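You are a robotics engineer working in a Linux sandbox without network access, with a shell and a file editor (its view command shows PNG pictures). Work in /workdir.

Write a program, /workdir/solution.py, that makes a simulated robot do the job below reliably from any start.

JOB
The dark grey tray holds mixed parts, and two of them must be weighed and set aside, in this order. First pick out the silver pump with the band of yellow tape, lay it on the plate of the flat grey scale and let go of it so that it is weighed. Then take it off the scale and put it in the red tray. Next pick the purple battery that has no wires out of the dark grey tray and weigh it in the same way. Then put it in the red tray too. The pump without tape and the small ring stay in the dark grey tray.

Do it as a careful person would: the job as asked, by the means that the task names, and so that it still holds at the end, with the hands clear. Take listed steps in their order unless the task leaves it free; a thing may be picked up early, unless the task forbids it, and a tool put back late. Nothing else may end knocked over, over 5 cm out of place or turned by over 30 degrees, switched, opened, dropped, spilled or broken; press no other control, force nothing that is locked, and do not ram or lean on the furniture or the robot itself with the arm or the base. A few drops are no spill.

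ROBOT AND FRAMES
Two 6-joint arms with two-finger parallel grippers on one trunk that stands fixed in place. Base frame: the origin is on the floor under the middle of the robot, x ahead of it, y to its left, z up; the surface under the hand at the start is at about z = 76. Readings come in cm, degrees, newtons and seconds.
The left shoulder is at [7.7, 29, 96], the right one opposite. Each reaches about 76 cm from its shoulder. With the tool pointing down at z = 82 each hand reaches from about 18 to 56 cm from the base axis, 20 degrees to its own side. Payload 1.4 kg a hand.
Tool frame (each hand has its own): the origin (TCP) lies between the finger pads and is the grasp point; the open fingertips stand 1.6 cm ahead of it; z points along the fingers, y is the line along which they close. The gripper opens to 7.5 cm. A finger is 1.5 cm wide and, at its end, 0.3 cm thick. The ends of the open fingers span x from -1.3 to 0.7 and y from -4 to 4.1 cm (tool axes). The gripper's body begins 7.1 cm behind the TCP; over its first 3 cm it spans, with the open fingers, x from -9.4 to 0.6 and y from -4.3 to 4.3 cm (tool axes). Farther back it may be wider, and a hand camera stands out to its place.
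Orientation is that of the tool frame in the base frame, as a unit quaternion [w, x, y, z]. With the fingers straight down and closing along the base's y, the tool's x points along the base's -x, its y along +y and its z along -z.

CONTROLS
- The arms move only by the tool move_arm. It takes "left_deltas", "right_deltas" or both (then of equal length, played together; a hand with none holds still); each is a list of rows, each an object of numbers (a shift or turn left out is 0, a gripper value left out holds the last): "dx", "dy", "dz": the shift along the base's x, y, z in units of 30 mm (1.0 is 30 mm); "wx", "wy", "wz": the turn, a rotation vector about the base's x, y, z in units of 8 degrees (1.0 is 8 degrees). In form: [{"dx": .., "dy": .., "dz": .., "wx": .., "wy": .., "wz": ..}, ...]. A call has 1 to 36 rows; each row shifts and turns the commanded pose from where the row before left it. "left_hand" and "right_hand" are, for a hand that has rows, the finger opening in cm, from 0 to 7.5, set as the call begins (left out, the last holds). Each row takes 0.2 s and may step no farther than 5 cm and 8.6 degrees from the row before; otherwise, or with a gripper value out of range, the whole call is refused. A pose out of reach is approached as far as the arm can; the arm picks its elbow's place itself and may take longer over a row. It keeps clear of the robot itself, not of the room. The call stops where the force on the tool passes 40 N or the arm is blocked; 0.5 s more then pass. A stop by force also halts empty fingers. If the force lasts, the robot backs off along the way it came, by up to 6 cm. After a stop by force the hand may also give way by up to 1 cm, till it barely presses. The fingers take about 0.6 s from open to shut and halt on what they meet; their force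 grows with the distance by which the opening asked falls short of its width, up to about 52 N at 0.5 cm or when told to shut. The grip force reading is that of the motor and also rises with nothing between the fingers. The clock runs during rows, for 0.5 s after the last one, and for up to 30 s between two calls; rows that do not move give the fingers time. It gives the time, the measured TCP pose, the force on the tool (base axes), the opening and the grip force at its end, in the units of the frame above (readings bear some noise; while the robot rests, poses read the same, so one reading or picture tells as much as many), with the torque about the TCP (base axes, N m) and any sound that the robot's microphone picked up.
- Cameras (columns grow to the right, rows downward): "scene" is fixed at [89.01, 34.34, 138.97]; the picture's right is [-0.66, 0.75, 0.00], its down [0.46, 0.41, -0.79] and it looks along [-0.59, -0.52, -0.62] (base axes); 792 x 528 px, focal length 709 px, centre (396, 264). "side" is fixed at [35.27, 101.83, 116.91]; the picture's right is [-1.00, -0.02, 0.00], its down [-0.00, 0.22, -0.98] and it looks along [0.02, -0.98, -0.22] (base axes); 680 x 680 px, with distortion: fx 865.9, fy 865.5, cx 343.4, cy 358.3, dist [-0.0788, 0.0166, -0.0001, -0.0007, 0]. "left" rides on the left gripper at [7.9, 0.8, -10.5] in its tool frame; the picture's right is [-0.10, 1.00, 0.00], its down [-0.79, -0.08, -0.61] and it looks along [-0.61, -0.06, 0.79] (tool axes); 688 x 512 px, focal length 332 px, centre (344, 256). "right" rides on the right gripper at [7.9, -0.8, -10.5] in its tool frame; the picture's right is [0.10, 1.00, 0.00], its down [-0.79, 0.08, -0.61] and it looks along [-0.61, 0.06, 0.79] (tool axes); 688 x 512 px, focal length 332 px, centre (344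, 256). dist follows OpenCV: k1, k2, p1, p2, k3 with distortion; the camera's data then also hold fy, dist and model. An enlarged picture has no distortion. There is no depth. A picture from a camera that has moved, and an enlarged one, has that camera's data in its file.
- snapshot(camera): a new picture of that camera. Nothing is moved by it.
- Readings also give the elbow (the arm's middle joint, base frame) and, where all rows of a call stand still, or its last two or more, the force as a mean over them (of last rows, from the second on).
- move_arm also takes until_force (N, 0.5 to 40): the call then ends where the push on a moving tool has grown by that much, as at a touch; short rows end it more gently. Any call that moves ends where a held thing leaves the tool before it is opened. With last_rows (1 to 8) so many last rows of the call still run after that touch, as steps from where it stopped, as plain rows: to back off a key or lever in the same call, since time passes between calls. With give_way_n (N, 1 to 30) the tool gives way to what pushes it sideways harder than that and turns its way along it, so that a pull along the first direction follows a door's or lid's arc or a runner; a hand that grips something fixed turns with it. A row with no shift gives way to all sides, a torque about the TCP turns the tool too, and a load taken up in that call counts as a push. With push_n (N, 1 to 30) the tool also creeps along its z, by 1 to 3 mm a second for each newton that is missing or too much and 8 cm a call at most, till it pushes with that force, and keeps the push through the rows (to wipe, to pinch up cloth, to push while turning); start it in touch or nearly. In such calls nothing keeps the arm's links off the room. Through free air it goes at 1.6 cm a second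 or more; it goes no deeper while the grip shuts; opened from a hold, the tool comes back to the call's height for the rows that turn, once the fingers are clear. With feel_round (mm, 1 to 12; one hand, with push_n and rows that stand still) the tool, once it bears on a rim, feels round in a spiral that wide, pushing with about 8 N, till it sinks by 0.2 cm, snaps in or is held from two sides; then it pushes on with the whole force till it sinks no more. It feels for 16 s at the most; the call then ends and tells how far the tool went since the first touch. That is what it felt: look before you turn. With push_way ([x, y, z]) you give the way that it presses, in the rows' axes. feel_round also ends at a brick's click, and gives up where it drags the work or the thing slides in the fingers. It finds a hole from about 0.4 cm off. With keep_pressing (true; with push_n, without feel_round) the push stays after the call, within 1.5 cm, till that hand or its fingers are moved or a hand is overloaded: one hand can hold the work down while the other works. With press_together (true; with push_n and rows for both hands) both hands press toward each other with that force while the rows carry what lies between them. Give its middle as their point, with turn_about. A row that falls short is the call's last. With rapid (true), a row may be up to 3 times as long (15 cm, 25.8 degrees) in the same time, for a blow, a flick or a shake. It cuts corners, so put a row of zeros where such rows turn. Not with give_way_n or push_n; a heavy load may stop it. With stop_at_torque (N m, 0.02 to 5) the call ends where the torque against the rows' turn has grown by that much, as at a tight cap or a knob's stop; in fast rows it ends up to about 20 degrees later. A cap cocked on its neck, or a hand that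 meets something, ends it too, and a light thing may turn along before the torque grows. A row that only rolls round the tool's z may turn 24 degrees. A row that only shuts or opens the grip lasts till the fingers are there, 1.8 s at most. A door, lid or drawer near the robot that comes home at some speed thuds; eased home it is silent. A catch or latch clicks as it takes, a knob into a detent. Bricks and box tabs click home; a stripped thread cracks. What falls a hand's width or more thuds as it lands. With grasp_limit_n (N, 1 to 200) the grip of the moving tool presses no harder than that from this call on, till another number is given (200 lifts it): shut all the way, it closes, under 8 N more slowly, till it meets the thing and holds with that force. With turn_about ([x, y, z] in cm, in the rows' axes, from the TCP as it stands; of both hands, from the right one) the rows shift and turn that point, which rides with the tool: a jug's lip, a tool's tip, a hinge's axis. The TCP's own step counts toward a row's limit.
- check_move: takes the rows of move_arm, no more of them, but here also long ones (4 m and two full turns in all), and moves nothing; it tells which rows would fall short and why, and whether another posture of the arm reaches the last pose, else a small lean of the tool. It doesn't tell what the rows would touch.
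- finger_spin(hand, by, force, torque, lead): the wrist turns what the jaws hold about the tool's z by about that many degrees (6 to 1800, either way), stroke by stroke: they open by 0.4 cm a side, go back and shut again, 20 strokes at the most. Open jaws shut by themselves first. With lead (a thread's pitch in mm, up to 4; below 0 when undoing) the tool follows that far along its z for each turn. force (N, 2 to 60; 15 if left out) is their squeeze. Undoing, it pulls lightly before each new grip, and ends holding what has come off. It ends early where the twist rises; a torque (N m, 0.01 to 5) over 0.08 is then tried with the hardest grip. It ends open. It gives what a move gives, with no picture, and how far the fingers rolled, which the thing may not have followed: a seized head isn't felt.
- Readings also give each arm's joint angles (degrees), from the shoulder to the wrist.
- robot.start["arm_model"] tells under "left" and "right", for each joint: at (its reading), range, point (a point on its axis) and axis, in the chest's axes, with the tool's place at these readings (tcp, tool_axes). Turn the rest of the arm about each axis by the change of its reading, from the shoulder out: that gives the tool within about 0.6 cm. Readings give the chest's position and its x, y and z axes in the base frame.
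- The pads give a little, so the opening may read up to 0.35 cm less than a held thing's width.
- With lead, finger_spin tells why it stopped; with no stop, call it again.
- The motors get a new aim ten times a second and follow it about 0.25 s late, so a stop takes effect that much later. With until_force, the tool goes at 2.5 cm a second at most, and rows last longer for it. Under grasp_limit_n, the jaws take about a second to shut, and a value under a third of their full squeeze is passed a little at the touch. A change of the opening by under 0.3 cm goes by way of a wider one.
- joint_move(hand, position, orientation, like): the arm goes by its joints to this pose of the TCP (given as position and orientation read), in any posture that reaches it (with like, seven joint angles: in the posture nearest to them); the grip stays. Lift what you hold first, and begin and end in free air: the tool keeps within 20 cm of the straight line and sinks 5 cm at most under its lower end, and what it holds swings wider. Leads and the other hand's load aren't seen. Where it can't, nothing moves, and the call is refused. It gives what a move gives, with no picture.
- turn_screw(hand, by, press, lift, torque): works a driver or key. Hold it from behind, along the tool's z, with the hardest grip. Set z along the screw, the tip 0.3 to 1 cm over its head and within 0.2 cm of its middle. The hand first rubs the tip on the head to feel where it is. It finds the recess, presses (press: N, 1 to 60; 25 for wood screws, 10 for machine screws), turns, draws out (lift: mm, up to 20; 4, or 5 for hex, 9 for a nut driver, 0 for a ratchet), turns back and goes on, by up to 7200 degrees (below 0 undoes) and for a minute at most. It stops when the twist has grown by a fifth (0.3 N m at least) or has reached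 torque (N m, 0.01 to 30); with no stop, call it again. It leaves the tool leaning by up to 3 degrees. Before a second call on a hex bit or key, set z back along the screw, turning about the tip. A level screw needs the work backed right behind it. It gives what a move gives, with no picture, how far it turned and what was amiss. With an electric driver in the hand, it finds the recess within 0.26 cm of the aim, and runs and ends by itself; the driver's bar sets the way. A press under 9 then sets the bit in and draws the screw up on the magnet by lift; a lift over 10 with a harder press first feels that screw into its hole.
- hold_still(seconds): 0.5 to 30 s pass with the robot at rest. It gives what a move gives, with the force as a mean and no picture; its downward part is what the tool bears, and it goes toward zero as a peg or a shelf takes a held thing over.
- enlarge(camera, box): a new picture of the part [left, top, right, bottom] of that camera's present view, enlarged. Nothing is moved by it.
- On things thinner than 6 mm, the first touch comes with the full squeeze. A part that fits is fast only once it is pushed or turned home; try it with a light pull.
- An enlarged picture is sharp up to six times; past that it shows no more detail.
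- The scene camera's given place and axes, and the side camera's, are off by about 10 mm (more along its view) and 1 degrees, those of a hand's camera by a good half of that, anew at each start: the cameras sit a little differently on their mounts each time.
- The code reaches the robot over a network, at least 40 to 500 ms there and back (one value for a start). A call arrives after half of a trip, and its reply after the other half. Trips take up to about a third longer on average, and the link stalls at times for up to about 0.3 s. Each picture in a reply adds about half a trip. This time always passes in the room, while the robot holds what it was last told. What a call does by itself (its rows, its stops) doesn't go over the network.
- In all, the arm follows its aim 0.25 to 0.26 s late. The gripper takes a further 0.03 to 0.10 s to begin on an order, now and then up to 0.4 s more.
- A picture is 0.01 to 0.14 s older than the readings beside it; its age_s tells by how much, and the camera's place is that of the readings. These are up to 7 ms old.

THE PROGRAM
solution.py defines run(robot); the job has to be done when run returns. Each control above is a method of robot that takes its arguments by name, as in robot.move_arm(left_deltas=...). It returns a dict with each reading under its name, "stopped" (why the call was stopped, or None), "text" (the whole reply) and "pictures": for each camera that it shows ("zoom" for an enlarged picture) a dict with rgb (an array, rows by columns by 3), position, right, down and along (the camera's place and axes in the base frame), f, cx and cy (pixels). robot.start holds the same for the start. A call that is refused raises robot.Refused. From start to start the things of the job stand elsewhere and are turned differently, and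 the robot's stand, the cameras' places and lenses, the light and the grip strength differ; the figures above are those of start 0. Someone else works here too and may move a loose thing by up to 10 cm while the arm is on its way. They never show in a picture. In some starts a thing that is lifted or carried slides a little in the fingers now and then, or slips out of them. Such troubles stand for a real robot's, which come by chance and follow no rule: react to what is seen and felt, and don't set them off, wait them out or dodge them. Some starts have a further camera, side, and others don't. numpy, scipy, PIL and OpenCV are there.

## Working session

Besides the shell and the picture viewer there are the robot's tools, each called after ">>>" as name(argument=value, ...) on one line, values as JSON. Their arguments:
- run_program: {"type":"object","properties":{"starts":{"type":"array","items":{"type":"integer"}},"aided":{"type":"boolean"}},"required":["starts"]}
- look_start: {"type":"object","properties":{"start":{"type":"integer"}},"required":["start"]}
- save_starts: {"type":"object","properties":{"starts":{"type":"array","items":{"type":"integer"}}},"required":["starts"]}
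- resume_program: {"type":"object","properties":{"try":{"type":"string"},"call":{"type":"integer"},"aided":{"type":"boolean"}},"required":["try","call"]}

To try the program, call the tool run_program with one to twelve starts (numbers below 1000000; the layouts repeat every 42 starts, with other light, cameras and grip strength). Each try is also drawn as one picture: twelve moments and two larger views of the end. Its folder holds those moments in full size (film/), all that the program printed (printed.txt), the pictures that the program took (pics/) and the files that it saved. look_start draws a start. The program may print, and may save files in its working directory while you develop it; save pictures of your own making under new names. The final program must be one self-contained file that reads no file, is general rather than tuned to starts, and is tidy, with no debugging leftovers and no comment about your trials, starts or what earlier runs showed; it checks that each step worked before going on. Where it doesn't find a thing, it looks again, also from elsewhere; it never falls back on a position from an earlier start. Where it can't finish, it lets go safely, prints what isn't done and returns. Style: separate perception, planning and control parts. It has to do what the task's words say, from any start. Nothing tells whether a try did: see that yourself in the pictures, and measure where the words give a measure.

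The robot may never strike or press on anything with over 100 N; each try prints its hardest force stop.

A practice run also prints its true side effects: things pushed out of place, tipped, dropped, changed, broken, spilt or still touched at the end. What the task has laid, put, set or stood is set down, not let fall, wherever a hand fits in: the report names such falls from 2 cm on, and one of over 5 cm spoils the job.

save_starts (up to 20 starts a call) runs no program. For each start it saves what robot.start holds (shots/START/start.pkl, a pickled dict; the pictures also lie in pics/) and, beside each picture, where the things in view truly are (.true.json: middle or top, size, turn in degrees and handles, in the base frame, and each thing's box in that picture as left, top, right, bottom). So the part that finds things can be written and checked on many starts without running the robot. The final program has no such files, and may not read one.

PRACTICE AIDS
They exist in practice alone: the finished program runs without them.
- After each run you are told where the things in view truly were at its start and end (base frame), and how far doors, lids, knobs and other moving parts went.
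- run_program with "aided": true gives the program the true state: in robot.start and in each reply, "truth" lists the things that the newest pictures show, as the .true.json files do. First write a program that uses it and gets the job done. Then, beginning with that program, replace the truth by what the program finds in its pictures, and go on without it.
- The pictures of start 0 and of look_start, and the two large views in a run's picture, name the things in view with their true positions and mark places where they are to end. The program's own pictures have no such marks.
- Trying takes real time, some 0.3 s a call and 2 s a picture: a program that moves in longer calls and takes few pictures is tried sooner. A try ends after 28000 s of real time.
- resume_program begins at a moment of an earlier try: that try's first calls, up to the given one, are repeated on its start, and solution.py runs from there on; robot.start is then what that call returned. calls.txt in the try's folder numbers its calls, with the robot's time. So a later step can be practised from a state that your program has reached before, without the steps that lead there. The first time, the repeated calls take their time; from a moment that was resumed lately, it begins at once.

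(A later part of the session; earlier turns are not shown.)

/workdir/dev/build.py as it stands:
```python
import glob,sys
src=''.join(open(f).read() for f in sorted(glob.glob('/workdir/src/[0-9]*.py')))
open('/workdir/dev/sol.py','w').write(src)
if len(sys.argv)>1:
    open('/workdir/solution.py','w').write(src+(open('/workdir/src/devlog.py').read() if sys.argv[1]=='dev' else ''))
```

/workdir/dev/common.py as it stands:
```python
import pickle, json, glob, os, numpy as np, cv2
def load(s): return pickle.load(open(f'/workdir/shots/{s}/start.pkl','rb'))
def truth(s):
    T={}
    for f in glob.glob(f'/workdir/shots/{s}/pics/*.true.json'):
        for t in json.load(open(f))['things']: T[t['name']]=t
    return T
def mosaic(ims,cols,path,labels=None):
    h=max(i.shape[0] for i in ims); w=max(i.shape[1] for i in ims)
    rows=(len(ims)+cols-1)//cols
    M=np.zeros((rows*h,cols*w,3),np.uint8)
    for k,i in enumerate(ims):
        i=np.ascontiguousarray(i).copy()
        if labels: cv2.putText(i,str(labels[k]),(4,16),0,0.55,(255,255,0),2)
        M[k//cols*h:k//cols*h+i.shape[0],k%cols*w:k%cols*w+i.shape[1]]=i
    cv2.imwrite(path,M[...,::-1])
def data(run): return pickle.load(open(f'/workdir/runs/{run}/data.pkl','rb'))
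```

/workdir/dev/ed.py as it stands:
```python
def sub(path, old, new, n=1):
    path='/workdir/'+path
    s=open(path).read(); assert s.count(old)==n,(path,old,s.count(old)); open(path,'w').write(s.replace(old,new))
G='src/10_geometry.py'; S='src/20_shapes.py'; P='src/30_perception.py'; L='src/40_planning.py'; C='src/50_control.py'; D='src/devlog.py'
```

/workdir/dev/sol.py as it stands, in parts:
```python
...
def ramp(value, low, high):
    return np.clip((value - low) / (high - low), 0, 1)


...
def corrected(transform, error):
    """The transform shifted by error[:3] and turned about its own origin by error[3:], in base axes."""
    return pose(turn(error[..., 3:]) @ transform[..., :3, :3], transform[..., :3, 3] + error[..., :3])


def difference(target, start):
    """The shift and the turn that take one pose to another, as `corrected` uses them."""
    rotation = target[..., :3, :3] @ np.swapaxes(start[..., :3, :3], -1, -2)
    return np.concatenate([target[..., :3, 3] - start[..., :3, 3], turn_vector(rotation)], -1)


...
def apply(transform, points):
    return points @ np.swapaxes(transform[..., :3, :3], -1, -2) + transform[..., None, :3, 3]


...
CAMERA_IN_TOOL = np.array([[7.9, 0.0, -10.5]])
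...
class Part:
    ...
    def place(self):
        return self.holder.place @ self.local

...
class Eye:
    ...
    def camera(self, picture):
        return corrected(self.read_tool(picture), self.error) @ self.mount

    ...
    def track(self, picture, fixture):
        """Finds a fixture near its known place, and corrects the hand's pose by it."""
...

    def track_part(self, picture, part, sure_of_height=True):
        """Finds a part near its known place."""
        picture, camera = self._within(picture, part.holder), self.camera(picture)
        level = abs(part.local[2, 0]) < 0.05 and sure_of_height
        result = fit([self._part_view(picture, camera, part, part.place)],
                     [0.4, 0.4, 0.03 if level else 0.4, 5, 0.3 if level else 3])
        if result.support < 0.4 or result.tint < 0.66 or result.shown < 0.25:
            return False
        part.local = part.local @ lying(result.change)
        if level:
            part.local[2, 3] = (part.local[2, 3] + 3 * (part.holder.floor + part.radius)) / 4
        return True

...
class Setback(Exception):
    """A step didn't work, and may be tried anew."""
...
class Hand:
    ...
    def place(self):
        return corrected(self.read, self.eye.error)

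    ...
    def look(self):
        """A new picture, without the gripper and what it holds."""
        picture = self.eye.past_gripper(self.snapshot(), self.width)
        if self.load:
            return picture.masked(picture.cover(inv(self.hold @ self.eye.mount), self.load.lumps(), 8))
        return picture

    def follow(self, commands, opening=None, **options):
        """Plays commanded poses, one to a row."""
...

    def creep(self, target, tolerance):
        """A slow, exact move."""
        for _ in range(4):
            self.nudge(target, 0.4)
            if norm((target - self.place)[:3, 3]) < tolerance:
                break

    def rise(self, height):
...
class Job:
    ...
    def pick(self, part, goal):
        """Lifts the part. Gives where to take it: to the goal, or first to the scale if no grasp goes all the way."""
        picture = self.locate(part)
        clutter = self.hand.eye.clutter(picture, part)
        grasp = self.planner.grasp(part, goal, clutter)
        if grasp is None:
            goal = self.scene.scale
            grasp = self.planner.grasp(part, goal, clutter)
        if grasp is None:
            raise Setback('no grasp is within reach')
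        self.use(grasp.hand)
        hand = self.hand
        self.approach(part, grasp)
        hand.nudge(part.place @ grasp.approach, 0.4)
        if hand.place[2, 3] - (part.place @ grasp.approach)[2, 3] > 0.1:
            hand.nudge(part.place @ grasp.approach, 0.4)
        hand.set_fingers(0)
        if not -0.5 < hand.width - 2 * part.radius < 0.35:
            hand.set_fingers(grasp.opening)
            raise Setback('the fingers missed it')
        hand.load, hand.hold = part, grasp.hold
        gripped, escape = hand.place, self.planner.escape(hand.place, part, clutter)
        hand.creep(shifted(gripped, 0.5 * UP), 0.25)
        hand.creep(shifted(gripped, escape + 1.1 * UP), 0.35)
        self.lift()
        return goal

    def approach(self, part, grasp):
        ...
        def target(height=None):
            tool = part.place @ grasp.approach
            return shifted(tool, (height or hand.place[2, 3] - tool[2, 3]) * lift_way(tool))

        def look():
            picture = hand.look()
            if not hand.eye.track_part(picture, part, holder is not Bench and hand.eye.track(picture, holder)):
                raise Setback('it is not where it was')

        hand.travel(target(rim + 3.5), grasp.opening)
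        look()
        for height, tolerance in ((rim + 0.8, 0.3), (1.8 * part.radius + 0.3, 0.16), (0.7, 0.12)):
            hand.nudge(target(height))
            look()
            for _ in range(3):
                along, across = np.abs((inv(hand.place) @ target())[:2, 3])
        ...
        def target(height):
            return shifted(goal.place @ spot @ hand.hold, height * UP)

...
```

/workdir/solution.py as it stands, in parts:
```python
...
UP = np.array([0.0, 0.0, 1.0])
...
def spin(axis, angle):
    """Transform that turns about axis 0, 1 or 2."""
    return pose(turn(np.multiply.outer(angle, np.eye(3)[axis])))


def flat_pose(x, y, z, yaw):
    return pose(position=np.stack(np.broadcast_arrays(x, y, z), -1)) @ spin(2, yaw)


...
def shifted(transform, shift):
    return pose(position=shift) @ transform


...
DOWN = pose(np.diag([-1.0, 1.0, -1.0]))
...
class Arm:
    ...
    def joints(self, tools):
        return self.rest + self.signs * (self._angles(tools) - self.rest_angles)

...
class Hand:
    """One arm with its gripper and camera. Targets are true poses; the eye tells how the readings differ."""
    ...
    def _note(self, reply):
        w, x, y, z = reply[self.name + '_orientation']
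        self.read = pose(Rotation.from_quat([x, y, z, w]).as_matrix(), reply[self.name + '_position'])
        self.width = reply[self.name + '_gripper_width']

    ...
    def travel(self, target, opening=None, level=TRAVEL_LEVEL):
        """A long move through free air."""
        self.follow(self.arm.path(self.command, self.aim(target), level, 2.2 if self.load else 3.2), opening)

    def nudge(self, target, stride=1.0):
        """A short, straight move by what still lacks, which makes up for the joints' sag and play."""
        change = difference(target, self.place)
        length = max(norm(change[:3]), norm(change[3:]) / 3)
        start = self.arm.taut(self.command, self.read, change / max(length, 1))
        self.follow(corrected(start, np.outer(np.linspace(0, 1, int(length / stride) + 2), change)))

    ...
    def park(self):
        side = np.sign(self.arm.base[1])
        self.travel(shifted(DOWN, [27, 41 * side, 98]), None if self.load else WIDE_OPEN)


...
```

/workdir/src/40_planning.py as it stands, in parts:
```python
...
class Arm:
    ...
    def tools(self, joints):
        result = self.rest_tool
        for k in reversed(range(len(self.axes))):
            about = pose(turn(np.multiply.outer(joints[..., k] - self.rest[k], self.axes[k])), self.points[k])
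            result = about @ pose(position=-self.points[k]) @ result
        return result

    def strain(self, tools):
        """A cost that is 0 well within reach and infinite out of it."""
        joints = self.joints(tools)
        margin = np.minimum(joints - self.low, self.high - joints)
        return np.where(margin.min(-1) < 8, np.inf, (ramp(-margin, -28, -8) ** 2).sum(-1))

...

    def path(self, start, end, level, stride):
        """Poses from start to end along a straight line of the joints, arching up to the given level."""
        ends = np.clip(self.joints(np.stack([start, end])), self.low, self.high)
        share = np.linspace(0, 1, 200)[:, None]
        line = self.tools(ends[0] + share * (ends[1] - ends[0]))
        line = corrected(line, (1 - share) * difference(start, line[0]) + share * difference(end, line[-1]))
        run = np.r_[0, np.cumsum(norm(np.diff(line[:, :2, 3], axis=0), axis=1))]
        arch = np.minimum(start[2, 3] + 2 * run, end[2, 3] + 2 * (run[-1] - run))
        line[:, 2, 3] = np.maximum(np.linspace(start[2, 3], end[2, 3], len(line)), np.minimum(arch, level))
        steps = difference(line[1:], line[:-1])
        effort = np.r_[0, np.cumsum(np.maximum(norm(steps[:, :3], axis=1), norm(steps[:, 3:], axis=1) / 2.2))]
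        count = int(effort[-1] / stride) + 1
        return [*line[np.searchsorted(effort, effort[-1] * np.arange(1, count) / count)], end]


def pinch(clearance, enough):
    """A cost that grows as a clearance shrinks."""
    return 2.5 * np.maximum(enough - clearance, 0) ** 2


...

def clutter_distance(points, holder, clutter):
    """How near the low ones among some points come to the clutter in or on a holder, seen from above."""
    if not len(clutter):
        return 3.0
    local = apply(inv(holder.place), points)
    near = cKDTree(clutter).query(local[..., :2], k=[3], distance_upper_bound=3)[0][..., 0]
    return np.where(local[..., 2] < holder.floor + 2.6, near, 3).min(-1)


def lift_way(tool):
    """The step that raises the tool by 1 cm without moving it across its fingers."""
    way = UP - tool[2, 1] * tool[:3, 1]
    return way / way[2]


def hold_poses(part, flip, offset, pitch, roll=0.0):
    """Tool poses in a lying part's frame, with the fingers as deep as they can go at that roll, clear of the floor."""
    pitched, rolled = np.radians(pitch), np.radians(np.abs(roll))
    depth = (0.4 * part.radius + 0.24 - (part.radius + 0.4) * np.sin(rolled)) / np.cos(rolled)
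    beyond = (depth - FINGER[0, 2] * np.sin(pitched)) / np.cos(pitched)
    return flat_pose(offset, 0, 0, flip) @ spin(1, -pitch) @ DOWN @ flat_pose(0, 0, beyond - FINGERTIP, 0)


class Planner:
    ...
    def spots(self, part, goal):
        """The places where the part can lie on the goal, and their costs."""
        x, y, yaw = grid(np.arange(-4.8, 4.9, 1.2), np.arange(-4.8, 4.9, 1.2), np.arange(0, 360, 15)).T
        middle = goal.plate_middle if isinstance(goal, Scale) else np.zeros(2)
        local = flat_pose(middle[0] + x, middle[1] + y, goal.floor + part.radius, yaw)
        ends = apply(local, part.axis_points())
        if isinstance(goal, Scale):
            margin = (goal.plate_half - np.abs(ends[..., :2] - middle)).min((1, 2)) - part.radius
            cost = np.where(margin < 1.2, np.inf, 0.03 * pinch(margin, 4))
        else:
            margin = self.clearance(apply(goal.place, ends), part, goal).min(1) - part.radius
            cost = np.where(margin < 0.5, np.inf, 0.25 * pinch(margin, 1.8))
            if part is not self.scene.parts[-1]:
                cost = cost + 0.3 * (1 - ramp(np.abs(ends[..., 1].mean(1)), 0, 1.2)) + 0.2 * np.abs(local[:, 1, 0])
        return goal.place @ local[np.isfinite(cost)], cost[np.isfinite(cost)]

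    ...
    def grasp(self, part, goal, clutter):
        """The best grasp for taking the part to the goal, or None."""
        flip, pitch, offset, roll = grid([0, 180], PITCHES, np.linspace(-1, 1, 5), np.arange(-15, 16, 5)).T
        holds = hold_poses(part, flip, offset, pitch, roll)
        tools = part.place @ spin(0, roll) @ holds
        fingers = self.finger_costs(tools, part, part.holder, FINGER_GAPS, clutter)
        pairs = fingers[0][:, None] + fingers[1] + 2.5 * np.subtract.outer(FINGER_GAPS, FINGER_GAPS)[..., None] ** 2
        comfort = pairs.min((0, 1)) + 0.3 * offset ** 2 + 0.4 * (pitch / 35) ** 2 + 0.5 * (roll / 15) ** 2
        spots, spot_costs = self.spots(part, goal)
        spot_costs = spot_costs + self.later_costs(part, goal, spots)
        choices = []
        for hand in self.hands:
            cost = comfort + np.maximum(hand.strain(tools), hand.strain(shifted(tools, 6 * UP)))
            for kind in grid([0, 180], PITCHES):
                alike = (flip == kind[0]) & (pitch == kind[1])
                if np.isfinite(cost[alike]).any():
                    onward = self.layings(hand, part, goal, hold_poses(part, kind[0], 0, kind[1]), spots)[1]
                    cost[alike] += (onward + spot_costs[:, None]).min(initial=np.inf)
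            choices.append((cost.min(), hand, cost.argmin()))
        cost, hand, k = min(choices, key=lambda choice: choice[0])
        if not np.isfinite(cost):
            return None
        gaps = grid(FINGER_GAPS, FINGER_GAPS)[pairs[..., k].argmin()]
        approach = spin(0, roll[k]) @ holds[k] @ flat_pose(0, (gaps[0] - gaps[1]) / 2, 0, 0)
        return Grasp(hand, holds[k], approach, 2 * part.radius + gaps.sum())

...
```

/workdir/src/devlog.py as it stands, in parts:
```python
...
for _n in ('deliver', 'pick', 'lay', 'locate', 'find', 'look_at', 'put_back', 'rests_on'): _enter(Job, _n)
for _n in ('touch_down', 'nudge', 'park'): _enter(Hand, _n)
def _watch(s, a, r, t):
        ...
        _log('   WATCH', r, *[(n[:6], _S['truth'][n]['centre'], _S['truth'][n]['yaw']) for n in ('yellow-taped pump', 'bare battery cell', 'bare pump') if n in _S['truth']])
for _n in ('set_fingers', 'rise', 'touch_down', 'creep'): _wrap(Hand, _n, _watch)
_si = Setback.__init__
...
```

>>> run_program(starts=[11])

```text
start 11: the program ran to its end; ended at 71 s after 36 calls; force stops 0; side effects: none; picture: runs/019_start11/film.png
truly, at the start (base frame, cm): yellow-taped pump middle [50.0, 9.5, 77.5], turned -4.0 degrees; bench scale pan top [59.8, -5.0, 77.8], turned -90.0 degrees; reject tray middle [38.6, -27.6, 78.0], turned -155.0 degrees; bare battery cell middle [55.4, 11.9, 77.0], turned -89.0 degrees; bench scale tare button middle [49.4, -10.5, 77.9], slid to -0.0 (shut 0.0, open 0.2); bench scale middle [58.0, -5.0, 76.9], turned -90.0 degrees; pump tray middle [50.0, 12.0, 78.0], turned -90.0 degrees; tester vent valve middle [62.6, 46.3, 80.9], turned to 0.0 degrees (shut 0.0, open 90.0); bare pump middle [49.4, 14.6, 77.5], turned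 0.0 degrees; tester run button middle [62.6, 51.7, 80.2], slid to -0.0 (shut 0.0, open 0.3); charger power switch middle [62.6, 25.0, 80.5], turned to 0.0 degrees (shut 0.0, open 90.0)
truly, at the end (base frame, cm): yellow-taped pump middle [50.0, 9.5, 77.5], turned -4.0 degrees; bench scale pan top [59.8, -5.0, 77.8], turned -90.0 degrees; reject tray middle [38.6, -27.6, 78.0], turned -155.0 degrees; bare battery cell middle [55.4, 11.9, 77.0], turned -89.0 degrees; bare pump middle [49.4, 14.6, 77.5], turned 0.0 degrees; tester vent valve middle [62.6, 46.3, 80.9], turned to 0.0 degrees (shut 0.0, open 90.0); tester run button middle [62.6, 51.7, 80.2], slid to -0.0 (shut 0.0, open 0.3); pump tray middle [50.0, 12.0, 78.0], turned -90.0 degrees; bench scale tare button middle [49.4, -10.5, 77.9], slid to -0.0 (shut 0.0, open 0.2); charger power switch middle [62.6, 25.0, 80.5], turned to 0.0 degrees (shut 0.0, open 90.0); spare bottle collar middle [55.6, 16.1, 77.1], turned -90.0 degrees
truly, parts that move: bench scale tare button slides from 0 (shut) to 2 (open) mm: -0 at the start, -0 to -0 on the way, -0 at the end; tester vent valve turns from 0 (shut) to 90 (open) degrees: 0 at the start, 0 to 0 on the way, 0 at the end; tester run button slides from 0 (shut) to 3 (open) mm: -0 at the start, -0 to -0 on the way, -0 at the end; charger power switch turns from 0 (shut) to 90 (open) degrees: 0 at the start, 0 to 0 on the way, 0 at the end; charger contact slide slides from 0 (shut) to 16 (open) mm: 16 at the start, 16 to 16 on the way, 16 at the end
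```

```bash
cd /workdir; cat runs/019_start11/log.txt
```

```text
zero  d [-0.01  0.00 -0.01] dj [ 0.00 -0.07  0.15 -0.09] lag [ 0.08 -0.02  0.68]
zero  d [ 0.00  0.00 -0.01] dj [ 0.03  0.28 -0.52  0.36] lag [ 0.08 -0.02  0.67]
zero  d [-0.01  0.00 -0.01] dj [ 0.00 -0.07  0.16 -0.09] lag [ 0.07 -0.02  0.66]
tiny  d [ 0.00  0.00 -0.01] dj [-0.00 -0.02  0.07 -0.08] lag [ 0.07 -0.02  0.65]
tiny  d [ 0.00  0.00 -0.01] dj [ 0.00 -0.01  0.03 -0.03] lag [ 0.07 -0.02  0.64]
tiny  d [ 0.01 -0.02  0.00] dj [ 0.02  0.13 -0.25  0.13] lag [ 0.08 -0.04  0.64]
tiny  d [ 0.00  0.00  0.00] dj [ 0.00  0.00  0.00  0.00] lag [ 0.08 -0.04  0.64]
tiny  d [-0.01  0.00 -0.01] dj [ 0.00 -0.07  0.16 -0.09] lag [ 0.07 -0.04  0.63]
tiny8 d [ 0.00  0.00 -0.02] dj [ 0.02  0.28 -0.50  0.33] lag [ 0.07 -0.04  0.61]
tiny8 d [-0.01  0.00 -0.02] dj [ 0.00 -0.08  0.19 -0.12] lag [ 0.06 -0.04  0.60]
tiny8 d [-0.03  0.00 -0.03] dj [ 0.01 -0.20  0.47 -0.26] lag [ 0.03 -0.04  0.57]
tiny8 d [-0.01  0.00 -0.02] dj [-0.00  0.42 -0.78  0.54] lag [ 0.02 -0.04  0.55]
tiny8 d [-0.01  0.00 -0.01] dj [-0.02 -0.36  0.72 -0.47] lag [ 0.01 -0.04  0.54]
0.03  d [ 0.00  0.00 -0.01] dj [ 0.00 -0.01  0.03 -0.03] lag [ 0.01 -0.04  0.56]
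0.03  d [ 0.00  0.00 -0.01] dj [ 0.00 -0.01  0.03 -0.03] lag [ 0.01 -0.04  0.58]
0.03  d [ 0.00  0.01  0.00] dj [-0.01 -0.03  0.06 -0.04] lag [ 0.01 -0.03  0.61]
0.03  d [-0.03  0.04 -0.06] dj [-0.01 -0.06  0.26 -0.10] lag [-0.02  0.01  0.58]
0.03  d [ 0.00  0.00 -0.01] dj [ 0.00 -0.01  0.03 -0.03] lag [-0.02  0.01  0.60]
0.03  d [-0.02 -0.05 -0.08] dj [ 0.09  0.26 -0.32  0.17] lag [-0.04 -0.04  0.55]
0.15s d [ 0.05  0.01 -0.19] dj [-0.06 -0.09  0.61 -0.62] lag [ 0.01 -0.03  0.51]
0.15s d [-0.01 -0.04 -0.27] dj [ 0.07  0.20  0.23 -0.32] lag [-0.00 -0.07  0.39]
0.15s d [ 0.01  0.01 -0.03] dj [-0.01  0.02  0.04 -0.06] lag [ 0.01 -0.06  0.51]
0.15s d [-0.18  0.07 -0.64] dj [ 0.01  0.15  1.15 -0.71] lag [-0.17  0.01  0.02]
0.15s d [ 0.12 -0.07  0.13] dj [-0.00  0.22 -0.74  0.27] lag [-0.05 -0.06  0.30]
0.15s d [-0.09  0.05 -0.30] dj [ 0.00 -0.03  0.74 -0.44] lag [-0.14 -0.01  0.15]
0.15u d [ 0.05 -0.03 -0.17] dj [ 0.02 -0.12  0.63 -0.70] lag [-0.09 -0.04  0.13]
0.15u d [-0.02  0.06 -0.25] dj [-0.04  0.37 -0.17  0.07] lag [-0.11  0.02  0.03]
0.15u d [ 0.03 -0.04 -0.05] dj [ 0.01 -0.40  0.90 -0.77] lag [-0.08 -0.02  0.13]
0.15u d [-0.01 -0.03 -0.20] dj [ 0.03  0.42 -0.38  0.15] lag [-0.09 -0.05  0.08]
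0.15u d [ 0.00  0.06 -0.17] dj [-0.06 -0.17  0.73 -0.58] lag [-0.09  0.01  0.06]
0.15u d [ 0.04 -0.05 -0.04] dj [ 0.04 -0.07  0.23 -0.31] lag [-0.05 -0.04  0.17]
```

```bash
cd /workdir; cat > /tmp/exp.py <<'EOF'

def run(robot):
    np.set_printoptions(precision=2, suppress=True, linewidth=200, floatmode='fixed', sign=' ')
    hands = [Hand(robot, 'left'), Hand(robot, 'right')]
    hands[1].park()
    h = hands[0]
    f = open('log.txt', 'w')
    S = {}
    def go(tag, rows, **k):
        b, cb = h.read, h.arm.joints(h.command)
        r = robot.move_arm(left_deltas=rows, **k)
        h._note(r)
        j = np.array(r['left_joint angles'])[[0, 1, 3, 4, 5, 6]]
        for row in rows:
            h.command = shifted(h.command, 3 * np.array([row.get('dx', 0), row.get('dy', 0), row.get('dz', 0)]))
        c = h.arm.joints(h.command)
        print(tag, 'dz %5.2f' % (h.read - b)[2, 3], 'dc', (c - cb)[1:4], 'dj', (j - S.get('j', j))[1:4], 'lag', (j - c)[1:4], (h.read - h.command)[:3, 3], 't %.1f' % (r['t'] - S.get('t', 0)), file=f)
        S['j'], S['t'] = j, r['t']
    for x, y, yaw, pitch in [(55, 12, 60, 25), (55, 12, -90, 10)]:
        T = flat_pose(x, y, 89, yaw) @ spin(1, -pitch) @ DOWN
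        h.travel(T, 2.0)
        h.nudge(shifted(T, -2 * UP))
        print(h.arm.joints(h.command), file=f)
        go('zero ', [dict(dz=0.0)] * 2)
        for k in range(11): go('0.15 ', [dict(dz=-0.05), {}])
        for k in range(12): go('0.05 ', [dict(dz=-0.0167), {}])
        h.nudge(shifted(T, 1 * UP))
    h.park()
EOF
cat src/[1-5]0*.py /tmp/exp.py > solution.py
```

```text
(no output)
```

>>> run_program(starts=[11], aided=true)

```text
start 11: the program ran to its end; ended at 83 s after 56 calls; force stops 0; side effects: none; picture: runs/020_start11/film.png
truly, at the start (base frame, cm): yellow-taped pump middle [50.0, 9.5, 77.5], turned -4.0 degrees; bench scale pan top [59.8, -5.0, 77.8], turned -90.0 degrees; reject tray middle [38.6, -27.6, 78.0], turned -155.0 degrees; bare battery cell middle [55.4, 11.9, 77.0], turned -89.0 degrees; bench scale tare button middle [49.4, -10.5, 77.9], slid to -0.0 (shut 0.0, open 0.2); bench scale middle [58.0, -5.0, 76.9], turned -90.0 degrees; pump tray middle [50.0, 12.0, 78.0], turned -90.0 degrees; tester vent valve middle [62.6, 46.3, 80.9], turned to 0.0 degrees (shut 0.0, open 90.0); bare pump middle [49.4, 14.6, 77.5], turned 0.0 degrees; tester run button middle [62.6, 51.7, 80.2], slid to -0.0 (shut 0.0, open 0.3); charger power switch middle [62.6, 25.0, 80.5], turned to 0.0 degrees (shut 0.0, open 90.0)
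truly, at the end (base frame, cm): yellow-taped pump middle [50.0, 9.5, 77.5], turned -4.0 degrees; bench scale pan top [59.8, -5.0, 77.8], turned -90.0 degrees; reject tray middle [38.6, -27.6, 78.0], turned -155.0 degrees; bare battery cell middle [55.4, 11.9, 77.0], turned -89.0 degrees; bare pump middle [49.4, 14.6, 77.5], turned 0.0 degrees; tester vent valve middle [62.6, 46.3, 80.9], turned to 0.0 degrees (shut 0.0, open 90.0); tester run button middle [62.6, 51.7, 80.2], slid to -0.0 (shut 0.0, open 0.3); pump tray middle [50.0, 12.0, 78.0], turned -90.0 degrees; bench scale tare button middle [49.4, -10.5, 77.9], slid to -0.0 (shut 0.0, open 0.2); charger power switch middle [62.6, 25.0, 80.5], turned to 0.0 degrees (shut 0.0, open 90.0); spare bottle collar middle [55.6, 16.1, 77.1], turned -90.0 degrees
truly, parts that move: bench scale tare button slides from 0 (shut) to 2 (open) mm: -0 at the start, -0 to -0 on the way, -0 at the end; tester vent valve turns from 0 (shut) to 90 (open) degrees: 0 at the start, 0 to 0 on the way, 0 at the end; tester run button slides from 0 (shut) to 3 (open) mm: -0 at the start, -0 to -0 on the way, -0 at the end; charger power switch turns from 0 (shut) to 90 (open) degrees: 0 at the start, 0 to 0 on the way, 0 at the end; charger contact slide slides from 0 (shut) to 16 (open) mm: 16 at the start, 16 to 16 on the way, 16 at the end
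```

```bash
cd /workdir; cat runs/020_start11/log.txt | sed 's/  */ /g'
```

```text
[ 23.50 67.15 26.02 86.64 115.14 83.36]
zero dz 0.02 dc [ 0.00 0.00 0.00] dj [ 0.00 0.00 0.00] lag [-1.35 1.38 -2.74] [ 0.78 -0.47 0.56] t 9.8
0.15 dz -0.98 dc [-0.26 0.87 -0.61] dj [ 0.30 1.60 0.20] lag [-0.78 2.10 -1.93] [ 0.10 -0.26 -0.27] t 1.3
0.15 dz 0.00 dc [-0.23 0.81 -0.57] dj [ 0.00 0.10 -0.10] lag [-0.55 1.40 -1.46] [ 0.13 -0.20 -0.12] t 1.2
0.15 dz -0.52 dc [-0.21 0.76 -0.55] dj [ 0.20 0.80 -0.10] lag [-0.14 1.44 -1.01] [-0.15 -0.09 -0.49] t 1.2
0.15 dz -0.30 dc [-0.19 0.71 -0.53] dj [-0.10 0.90 -0.40] lag [-0.05 1.62 -0.88] [-0.28 -0.04 -0.64] t 1.2
0.15 dz -0.01 dc [-0.17 0.68 -0.51] dj [ 0.00 0.10 -0.10] lag [ 0.12 1.05 -0.47] [-0.27 -0.04 -0.50] t 1.2
0.15 dz -0.28 dc [-0.15 0.64 -0.49] dj [ 0.00 0.50 -0.50] lag [ 0.27 0.90 -0.48] [-0.25 -0.06 -0.63] t 1.2
0.15 dz -0.28 dc [-0.14 0.61 -0.48] dj [-0.20 1.00 -0.70] lag [ 0.21 1.29 -0.71] [-0.32 -0.03 -0.76] t 1.2
0.15 dz -0.11 dc [-0.12 0.59 -0.46] dj [ 0.00 0.30 -0.20] lag [ 0.33 1.00 -0.44] [-0.31 -0.04 -0.72] t 1.1
0.15 dz -0.04 dc [-0.11 0.56 -0.45] dj [ 0.00 0.00 -0.30] lag [ 0.44 0.44 -0.29] [-0.21 -0.08 -0.61] t 1.2
0.15 dz -0.36 dc [-0.10 0.54 -0.44] dj [-0.10 1.20 -0.70] lag [ 0.44 1.10 -0.55] [-0.31 0.00 -0.82] t 1.4
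0.15 dz -0.05 dc [-0.09 0.52 -0.43] dj [-0.10 0.30 -0.30] lag [ 0.43 0.88 -0.43] [-0.27 -0.03 -0.72] t 1.2
0.05 dz 0.01 dc [-0.03 0.17 -0.14] dj [ 0.00 -0.10 0.00] lag [ 0.46 0.61 -0.28] [-0.26 -0.04 -0.66] t 1.2
0.05 dz 0.00 dc [-0.03 0.17 -0.14] dj [ 0.00 0.00 -0.10] lag [ 0.49 0.44 -0.24] [-0.22 -0.06 -0.61] t 1.2
0.05 dz 0.00 dc [-0.03 0.17 -0.14] dj [ 0.00 0.00 0.00] lag [ 0.52 0.28 -0.10] [-0.22 -0.06 -0.56] t 1.2
0.05 dz -0.21 dc [-0.03 0.16 -0.14] dj [-0.10 0.60 -0.40] lag [ 0.44 0.72 -0.37] [-0.28 -0.07 -0.72] t 1.1
0.05 dz -0.02 dc [-0.02 0.16 -0.14] dj [ 0.00 0.10 -0.20] lag [ 0.46 0.65 -0.43] [-0.21 -0.04 -0.69] t 1.2
0.05 dz 0.00 dc [-0.02 0.16 -0.14] dj [ 0.00 0.00 0.00] lag [ 0.49 0.49 -0.29] [-0.21 -0.04 -0.64] t 1.2
0.05 dz 0.03 dc [-0.02 0.16 -0.14] dj [-0.10 0.00 -0.10] lag [ 0.41 0.34 -0.26] [-0.18 -0.07 -0.56] t 1.2
0.05 dz -0.03 dc [-0.02 0.16 -0.13] dj [ 0.10 0.00 0.00] lag [ 0.53 0.18 -0.12] [-0.19 -0.06 -0.54] t 1.2
0.05 dz -0.10 dc [-0.02 0.15 -0.13] dj [ 0.00 0.20 -0.20] lag [ 0.55 0.22 -0.19] [-0.20 -0.10 -0.59] t 1.2
0.05 dz 0.00 dc [-0.02 0.15 -0.13] dj [ 0.00 0.00 0.00] lag [ 0.57 0.07 -0.06] [-0.20 -0.10 -0.54] t 1.2
0.05 dz -0.17 dc [-0.02 0.15 -0.13] dj [ 0.00 0.30 -0.20] lag [ 0.59 0.22 -0.12] [-0.23 -0.09 -0.66] t 1.1
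0.05 dz -0.02 dc [-0.02 0.15 -0.13] dj [ 0.00 0.10 -0.20] lag [ 0.61 0.17 -0.19] [-0.17 -0.06 -0.63] t 1.3
[ 21.52 68.05 25.85 87.26 80.55 -68.34]
zero dz 0.00 dc [ 0.00 0.00 0.00] dj [ 2.00 -9.50 4.10] lag [-0.35 0.05 -3.86] [ 1.44 -0.79 0.22] t 11.1
0.15 dz -0.02 dc [-0.25 0.84 -0.59] dj [ 0.00 0.10 0.00] lag [-0.10 -0.69 -3.26] [ 1.44 -0.78 0.35] t 1.2
0.15 dz -1.05 dc [-0.22 0.78 -0.56] dj [ 0.30 1.80 0.40] lag [ 0.42 0.33 -2.30] [ 0.61 -0.47 -0.55] t 1.2
0.15 dz -0.03 dc [-0.20 0.73 -0.54] dj [ 0.00 0.10 0.00] lag [ 0.62 -0.31 -1.76] [ 0.61 -0.44 -0.43] t 1.1
0.15 dz -0.35 dc [-0.18 0.69 -0.52] dj [ 0.20 0.60 0.20] lag [ 1.00 -0.40 -1.05] [ 0.28 -0.32 -0.63] t 1.2
0.15 dz -0.25 dc [-0.16 0.65 -0.50] dj [-0.30 1.00 0.10] lag [ 0.86 -0.05 -0.45] [-0.06 -0.18 -0.73] t 1.2
0.15 dz -0.07 dc [-0.14 0.62 -0.48] dj [ 0.10 0.20 -0.10] lag [ 1.10 -0.48 -0.07] [-0.11 -0.15 -0.65] t 1.2
0.15 dz -0.11 dc [-0.13 0.59 -0.47] dj [-0.50 1.30 -0.40] lag [ 0.72 0.23 -0.00] [-0.33 -0.08 -0.61] t 1.2
0.15 dz -0.22 dc [-0.11 0.57 -0.45] dj [ 0.00 0.40 -0.50] lag [ 0.84 0.06 -0.05] [-0.27 -0.10 -0.68] t 1.2
0.15 dz -0.01 dc [-0.10 0.54 -0.44] dj [-0.10 0.00 -0.10] lag [ 0.84 -0.48 0.29] [-0.24 -0.11 -0.54] t 1.2
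0.15 dz -0.30 dc [-0.09 0.52 -0.43] dj [-0.30 1.50 -0.80] lag [ 0.63 0.50 -0.08] [-0.36 -0.06 -0.69] t 1.2
0.15 dz -0.09 dc [-0.08 0.50 -0.42] dj [-0.30 0.80 -0.60] lag [ 0.42 0.79 -0.26] [-0.37 -0.06 -0.63] t 1.2
0.05 dz 0.02 dc [-0.03 0.16 -0.14] dj [ 0.00 0.00 -0.10] lag [ 0.44 0.63 -0.22] [-0.35 -0.06 -0.56] t 1.2
0.05 dz 0.04 dc [-0.02 0.16 -0.14] dj [ 0.00 -0.30 -0.10] lag [ 0.47 0.17 -0.18] [-0.18 -0.12 -0.47] t 1.2
0.05 dz -0.02 dc [-0.02 0.16 -0.14] dj [ 0.00 0.00 0.00] lag [ 0.49 0.01 -0.04] [-0.18 -0.10 -0.44] t 1.2
0.05 dz 0.00 dc [-0.02 0.16 -0.14] dj [ 0.00 0.10 0.00] lag [ 0.51 -0.05 0.09] [-0.18 -0.09 -0.39] t 1.2
0.05 dz -0.08 dc [-0.02 0.16 -0.13] dj [ 0.00 0.10 -0.20] lag [ 0.53 -0.11 0.03] [-0.19 -0.10 -0.42] t 1.1
0.05 dz -0.20 dc [-0.02 0.15 -0.13] dj [ 0.10 0.40 -0.20] lag [ 0.65 0.14 -0.04] [-0.23 -0.05 -0.57] t 1.2
0.05 dz 0.00 dc [-0.02 0.15 -0.13] dj [ 0.00 0.00 0.00] lag [ 0.67 -0.02 0.09] [-0.23 -0.05 -0.52] t 1.2
0.05 dz -0.14 dc [-0.02 0.15 -0.13] dj [-0.20 0.60 -0.40] lag [ 0.49 0.43 -0.18] [-0.31 -0.05 -0.61] t 1.2
0.05 dz 0.00 dc [-0.02 0.15 -0.13] dj [ 0.00 0.10 0.00] lag [ 0.51 0.38 -0.04] [-0.31 -0.04 -0.56] t 1.2
0.05 dz 0.00 dc [-0.02 0.15 -0.13] dj [ 0.00 0.00 0.00] lag [ 0.53 0.24 0.09] [-0.31 -0.04 -0.51] t 1.2
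0.05 dz -0.10 dc [-0.02 0.15 -0.13] dj [ 0.10 0.10 -0.30] lag [ 0.64 0.19 -0.08] [-0.25 -0.04 -0.56] t 1.2
0.05 dz 0.01 dc [-0.02 0.14 -0.13] dj [-0.10 0.00 0.00] lag [ 0.56 0.05 0.04] [-0.25 -0.04 -0.50] t 1.2
```

```bash
cd /workdir; cp -r src src_v3; cd dev; cat > /tmp/e1.py <<'EOF'
from ed import *
sub(L, '''    def path(self, start''', '''    def raised(self, command, height):
        """The command raised by the shoulder alone, so that no other joint makes the tool dip first."""
        joints = self.joints(command)
        change = difference(self.tools(joints + np.eye(6)[1]), self.tools(joints))
        return corrected(command, change * height / change[2])

    def path(self, start''')
sub(L, '''depth = (0.4 * part.radius + 0.24 - (part.radius + 0.4) * np.sin(rolled)) / np.cos(rolled)''',
 '''depth = (0.2 * part.radius + 0.33 - (part.radius + 0.4) * np.sin(rolled)) / np.cos(rolled)''')
sub(L, '''def clutter_distance(''', '''def sight_cost(tools, part):
    """The cost of a tray's wall hiding the part from the hand's camera."""
    if not isinstance(part.holder, Tray):
        return 0.0
    tray, middle = part.holder, part.local[:3, 3]
    sight = apply(inv(tray.place) @ tools, CAMERA_IN_TOOL)[:, 0] - middle
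    at_rim = middle + sight * (tray.height - middle[2]) / np.maximum(sight[:, 2:], 0.5)
    return ramp((np.abs(at_rim[:, :2]) - tray.half).max(1), -0.5, 2.5)


def clutter_distance(''')
sub(L, '''cost = np.where(margin < 1.2, np.inf, 0.03 * pinch(margin, 4))''', '''cost = np.where(margin < 1.6 * part.radius, np.inf, 0.05 * pinch(margin, 4))''')
sub(L, '''        comfort = pairs.min((0, 1)) + 0.3 * offset ** 2 + 0.4 * (pitch / 35) ** 2 + 0.5 * (roll / 15) ** 2
''', '''        comfort = (pairs.min((0, 1)) + sight_cost(tools, part)
                   + 0.3 * offset ** 2 + 0.4 * (pitch / 35) ** 2 + 0.5 * (roll / 15) ** 2)
        care = 3 if part.holder is self.scene.source else 1
''')
sub(L, '''            cost = comfort + np.maximum(hand.strain(tools), hand.strain(shifted(tools, 6 * UP)))
''', '''            cost = care * (comfort + hand.strain(tools) / 2 + hand.strain(shifted(tools, 6 * UP)) / 2)
''')
sub(C, '''    def creep(self, target, tolerance):
        """A slow, exact move."""
        for _ in range(4):
            self.nudge(target, 0.4)
            if norm((target - self.place)[:3, 3]) < tolerance:
                break
''', '''    def sink(self, target, tolerance):
        """Goes down by ever smaller steps, since the joints move in jerks and must not overshoot."""
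        for _ in range(30):
            change = difference(target, self.place)
            if -change[2] < tolerance:
                break
            step = np.clip(0.45 * (-change[2] - 0.15), 0.06, 0.7)
            way = -lift_way(target)
            aside = change + np.r_[way * change[2], 0, 0, 0]
            self.follow([corrected(self.command, 0.4 * aside + np.r_[step * way, 0, 0, 0])])

    def lift_off(self):
        """Raises the tool just clear of the floor, without ever pressing on it."""
        height = self.place[2, 3] + 0.5
        for _ in range(10):
            self.follow([self.arm.raised(self.command, 0.35)])
            if self.place[2, 3] > height:
                break
''')
sub(C, '''        hand.nudge(part.place @ grasp.approach, 0.4)
        if hand.place[2, 3] - (part.place @ grasp.approach)[2, 3] > 0.1:
            hand.nudge(part.place @ grasp.approach, 0.4)
''', '''        hand.sink(part.place @ grasp.approach, 0.08)
''')
sub(C, '''        hand.creep(shifted(gripped, 0.5 * UP), 0.25)
        hand.creep(shifted(gripped, escape + 1.1 * UP), 0.35)
''', '''        hand.lift_off()
        hand.nudge(shifted(gripped, escape + 1.4 * UP), 0.4)
''')
sub(C, '''        def look():
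            picture = hand.look()
            if not hand.eye.track_part(picture, part, holder is not Bench and hand.eye.track(picture, holder)):
                raise Setback('it is not where it was')

        hand.travel(target(rim + 3.5), grasp.opening)
        look()
        for height, tolerance in ((rim + 0.8, 0.3), (1.8 * part.radius + 0.3, 0.16), (0.7, 0.12)):
            hand.nudge(target(height))
            look()
''', '''        def look(may_be_hidden=True):
            picture = hand.look()
            anchored = holder is not Bench and hand.eye.track(picture, holder)
            if not hand.eye.track_part(picture, part, anchored, may_be_hidden):
                raise Setback('it is not where it was')

        hand.travel(target(rim + 3.5), grasp.opening)
        look(may_be_hidden=False)
        for height, tolerance in ((rim + 0.8, 0.3), (1.8 * part.radius + 0.3, 0.16), (0.7, 0.12)):
            if height > 1:
                hand.nudge(target(height))
            else:
                hand.sink(target(height), 0.15)
            look()
''')
sub(P, '''    def track_part(self, picture, part, sure_of_height=True):
        """Finds a part near its known place."""''', '''    def track_part(self, picture, part, sure_of_height=True, may_be_hidden=False):
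        """Finds a part near its known place."""''')
sub(P, '''        if result.support < 0.4 or result.tint < 0.66 or result.shown < 0.25:
            return False
''', '''        if result.shown < 0.25:
            return may_be_hidden
        if result.support < 0.4 or result.tint < 0.66:
            return False
''')
sub(D, "('set_fingers', 'rise', 'touch_down', 'creep')", "('set_fingers', 'rise', 'touch_down', 'lift_off')")
sub(D, "('touch_down', 'nudge', 'park')", "('touch_down', 'nudge', 'park', 'sink', 'lift_off')")
EOF
PYTHONPATH=. python3 /tmp/e1.py && python3 build.py dev && cat t5.py && time python3 t5.py 0 1 2 3 5 7 11 12
```

```text
from common import *; from sol import *; import sol,time,sys,types
np.set_printoptions(precision=0,suppress=True,linewidth=220)
def ori(T):
    R = T[:3, :3] @ DOWN[:3, :3]; y, r, p = Rotation.from_matrix(R).as_euler('ZXY', degrees=True); return '[%.1f %.1f y%.0f r%.0f p%.0f]' % (*T[:2, 3], y, r, -p)
for s in map(int,sys.argv[1:]):
    S=load(s); T=truth(s); J=Job(types.SimpleNamespace(start=S)); sc=J.scene
    for n,f in (('pump tray',sc.source),('bench scale',sc.scale),('reject tray',sc.target)): f.place=flat_pose(*T[n]['centre'][:2],76,T[n]['yaw']+90)
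    print(s,*[f.place[:2,3] for f in sc.fixtures],T['reject tray']['yaw']+90)
    for n,p in zip(('yellow-taped pump','bare battery cell'),sc.parts):
        p.holder=sc.source; p.local=inv(sc.source.place)@flat_pose(*T[n]['centre'],T[n]['yaw'])@flat_pose(-1.29 if p.nozzle else 0,0,0,0)
    cl=np.vstack([grid(np.arange(-4.9,1.2,.1),[1.4,3.8]),grid(np.arange(1.2,4.1,.1),[2.1,3.1]),[5.6,4.1]+1.35*np.c_[np.cos(np.arange(60)),np.sin(np.arange(60))]])
    for p in sc.parts:
        out='   '
        for goal in (sc.scale,sc.target):
            t0=time.time(); g=J.planner.grasp(p,goal,cl if p.holder is sc.source else cl[:0])
            if g is None: out+=' NONE'; break
            h=g.hand; h.hold=g.hold; h.read=p.place@g.approach; sp=J.planner.laying(h,p,goal); W=goal.place@sp@g.hold
            out+='%s %s o%.1f e%.0f -> %s (%.1f %.1f) e%.0f %.0fs | '%(h.name[0],ori(g.approach),g.opening,h.arm.joints(h.read)[2],ori(W),*sp[:2,3],h.arm.joints(W)[2],time.time()-t0)
            p.holder,p.local=goal,levelled(sp,goal.floor+p.radius)
        print(out,flush=True)
0 [45. 12.] [53. -5.] [ 53. -26.] 248.0
   l [-0.6 0.1 y0 r-5 p25] o3.9 e110 -> [53.0 -1.2 y-0 r-8 p25] (0.6 3.6) e57 1s | r [-0.6 -0.1 y-0 r5 p25] o3.9 e61 -> [53.8 -27.8 y68 r0 p25] (1.2 1.2) e77 0s | 
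   l [-0.1 -0.3 y0 r10 p5] o2.4 e80 -> [52.2 -2.3 y-135 r16 p5] (-0.6 2.4) e58 1s | r [0.4 -0.0 y180 r0 p20] o2.9 e56 -> [51.5 -24.1 y68 r0 p20] (-1.2 -2.4) e83 0s | 
1 [45.  7.] [ 53. -10.] [ 50. -41.] 140.0
   r [-0.5 0.1 y-0 r-5 p20] o3.9 e55 -> [53.3 -11.5 y45 r0 p20] (0.6 -1.2) e69 1s | r [-0.3 0.0 y-0 r0 p15] o3.9 e58 -> [48.4 -40.9 y-40 r0 p15] (1.2 1.2) e90 0s | 
   r [0.6 -0.5 y180 r-15 p20] o2.4 e57 -> [53.2 -11.6 y45 r0 p20] (0.6 -1.2) e69 1s | r [0.3 -0.0 y180 r0 p15] o2.9 e58 -> [53.4 -40.4 y-40 r0 p15] (-2.4 -2.4) e71 0s | 
2 [40. 17.] [48.  0.] [ 28. -16.] 91.0
   l [-0.3 0.1 y-0 r-5 p15] o3.9 e117 -> [48.4 1.4 y-45 r0 p15] (0.6 1.2) e57 1s | l [-0.3 0.0 y-0 r0 p15] o3.9 e57 -> [26.9 -15.0 y-89 r0 p15] (1.2 1.2) e66 1s | 
   l [-0.2 -0.3 y0 r10 p10] o2.4 e106 -> [47.3 -0.9 y-105 r8 p10] (-0.6 -1.2) e62 2s | r [0.3 -0.0 y180 r0 p15] o2.9 e61 -> [30.5 -19.2 y91 r0 p15] (-2.4 -2.4) e136 1s | 
3 [50. 12.] [58. -5.] [ 50. -29.] 244.0
   l [-0.7 0.1 y0 r-5 p30] o3.9 e103 -> [57.9 -1.1 y-0 r-16 p30] (0.6 3.6) e53 1s | r [-0.8 -0.2 y-0 r10 p30] o3.9 e54 -> [49.7 -31.7 y64 r0 p30] (1.2 1.2) e94 0s | 
   l [-0.7 -0.3 y-0 r10 p25] o2.4 e75 -> [56.7 0.2 y-0 r-16 p25] (-0.6 4.8) e52 1s | r [-1.3 -0.1 y-0 r5 p30] o2.9 e53 -> [47.8 -27.3 y64 r0 p30] (-2.4 -2.4) e103 0s | 
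5 [50. 12.] [58. -5.] [ 57. -29.] 151.0
   l [-0.7 0.1 y0 r-5 p30] o3.9 e103 -> [57.9 -1.1 y-0 r-16 p30] (0.6 3.6) e53 1s | r [-0.8 -0.2 y-0 r10 p30] o3.9 e54 -> [54.5 -29.1 y-29 r-0 p30] (1.2 1.2) e93 0s | 
   l [-0.7 -0.3 y-0 r10 p25] o2.4 e75 -> [56.7 0.2 y-0 r-16 p25] (-0.6 4.8) e52 1s | r [-1.3 -0.1 y-0 r5 p30] o2.9 e53 -> [56.9 -26.3 y-29 r-0 p30] (0.0 -2.4) e83 0s | 
7 [27. 37.] [44. 30.] [42.  2.] -88.0
   l [0.5 0.1 y-0 r-5 p-0] o3.5 e137 -> [44.6 31.7 y-0 r0 p-0] (0.6 1.2) e86 1s | l [-0.1 0.0 y-0 r0 p5] o3.9 e95 -> [40.4 3.5 y-88 r0 p5] (-1.2 -1.2) e79 0s | 
   l [-0.1 -0.3 y0 r10 p5] o2.4 e141 -> [44.8 30.9 y-45 r0 p5] (0.6 0.0) e95 1s | l [-0.1 0.0 y-0 r0 p5] o2.9 e95 -> [43.9 4.8 y-88 r0 p5] (-2.4 2.4) e71 0s | 
11 [50. 12.] [58. -5.] [ 39. -28.] -65.0
   l [-0.7 0.1 y0 r-5 p30] o3.9 e103 -> [57.9 -1.1 y-0 r-16 p30] (0.6 3.6) e53 1s | r [-0.8 -0.2 y-0 r10 p30] o3.9 e54 -> [38.8 -25.3 y-65 r0 p30] (-1.2 1.2) e122 0s | 
   l [-0.7 -0.3 y-0 r10 p25] o2.4 e75 -> [56.7 0.2 y-0 r-16 p25] (-0.6 4.8) e52 1s | r [-1.3 -0.1 y-0 r5 p30] o2.9 e53 -> [34.9 -25.3 y-65 r0 p30] (-2.4 -2.4) e132 0s | 
12 [27. 37.] [44. 30.] [45.  4.] 4.0
   l [0.5 0.1 y-0 r-5 p-0] o3.5 e137 -> [44.6 31.7 y-0 r0 p-0] (0.6 1.2) e86 1s | l [-0.1 0.0 y-0 r0 p5] o3.9 e95 -> [43.8 5.9 y4 r0 p5] (-1.2 2.4) e71 0s | 
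   l [-0.1 -0.3 y0 r10 p5] o2.4 e141 -> [44.8 30.9 y-45 r0 p5] (0.6 0.0) e95 2s | l [-0.2 0.0 y-0 r0 p10] o2.9 e100 -> [44.1 1.2 y-11 r0 p10] (-1.2 -2.4) e66 0s | 
real	0m25.592s
user	0m24.445s
sys	0m0.372s
```

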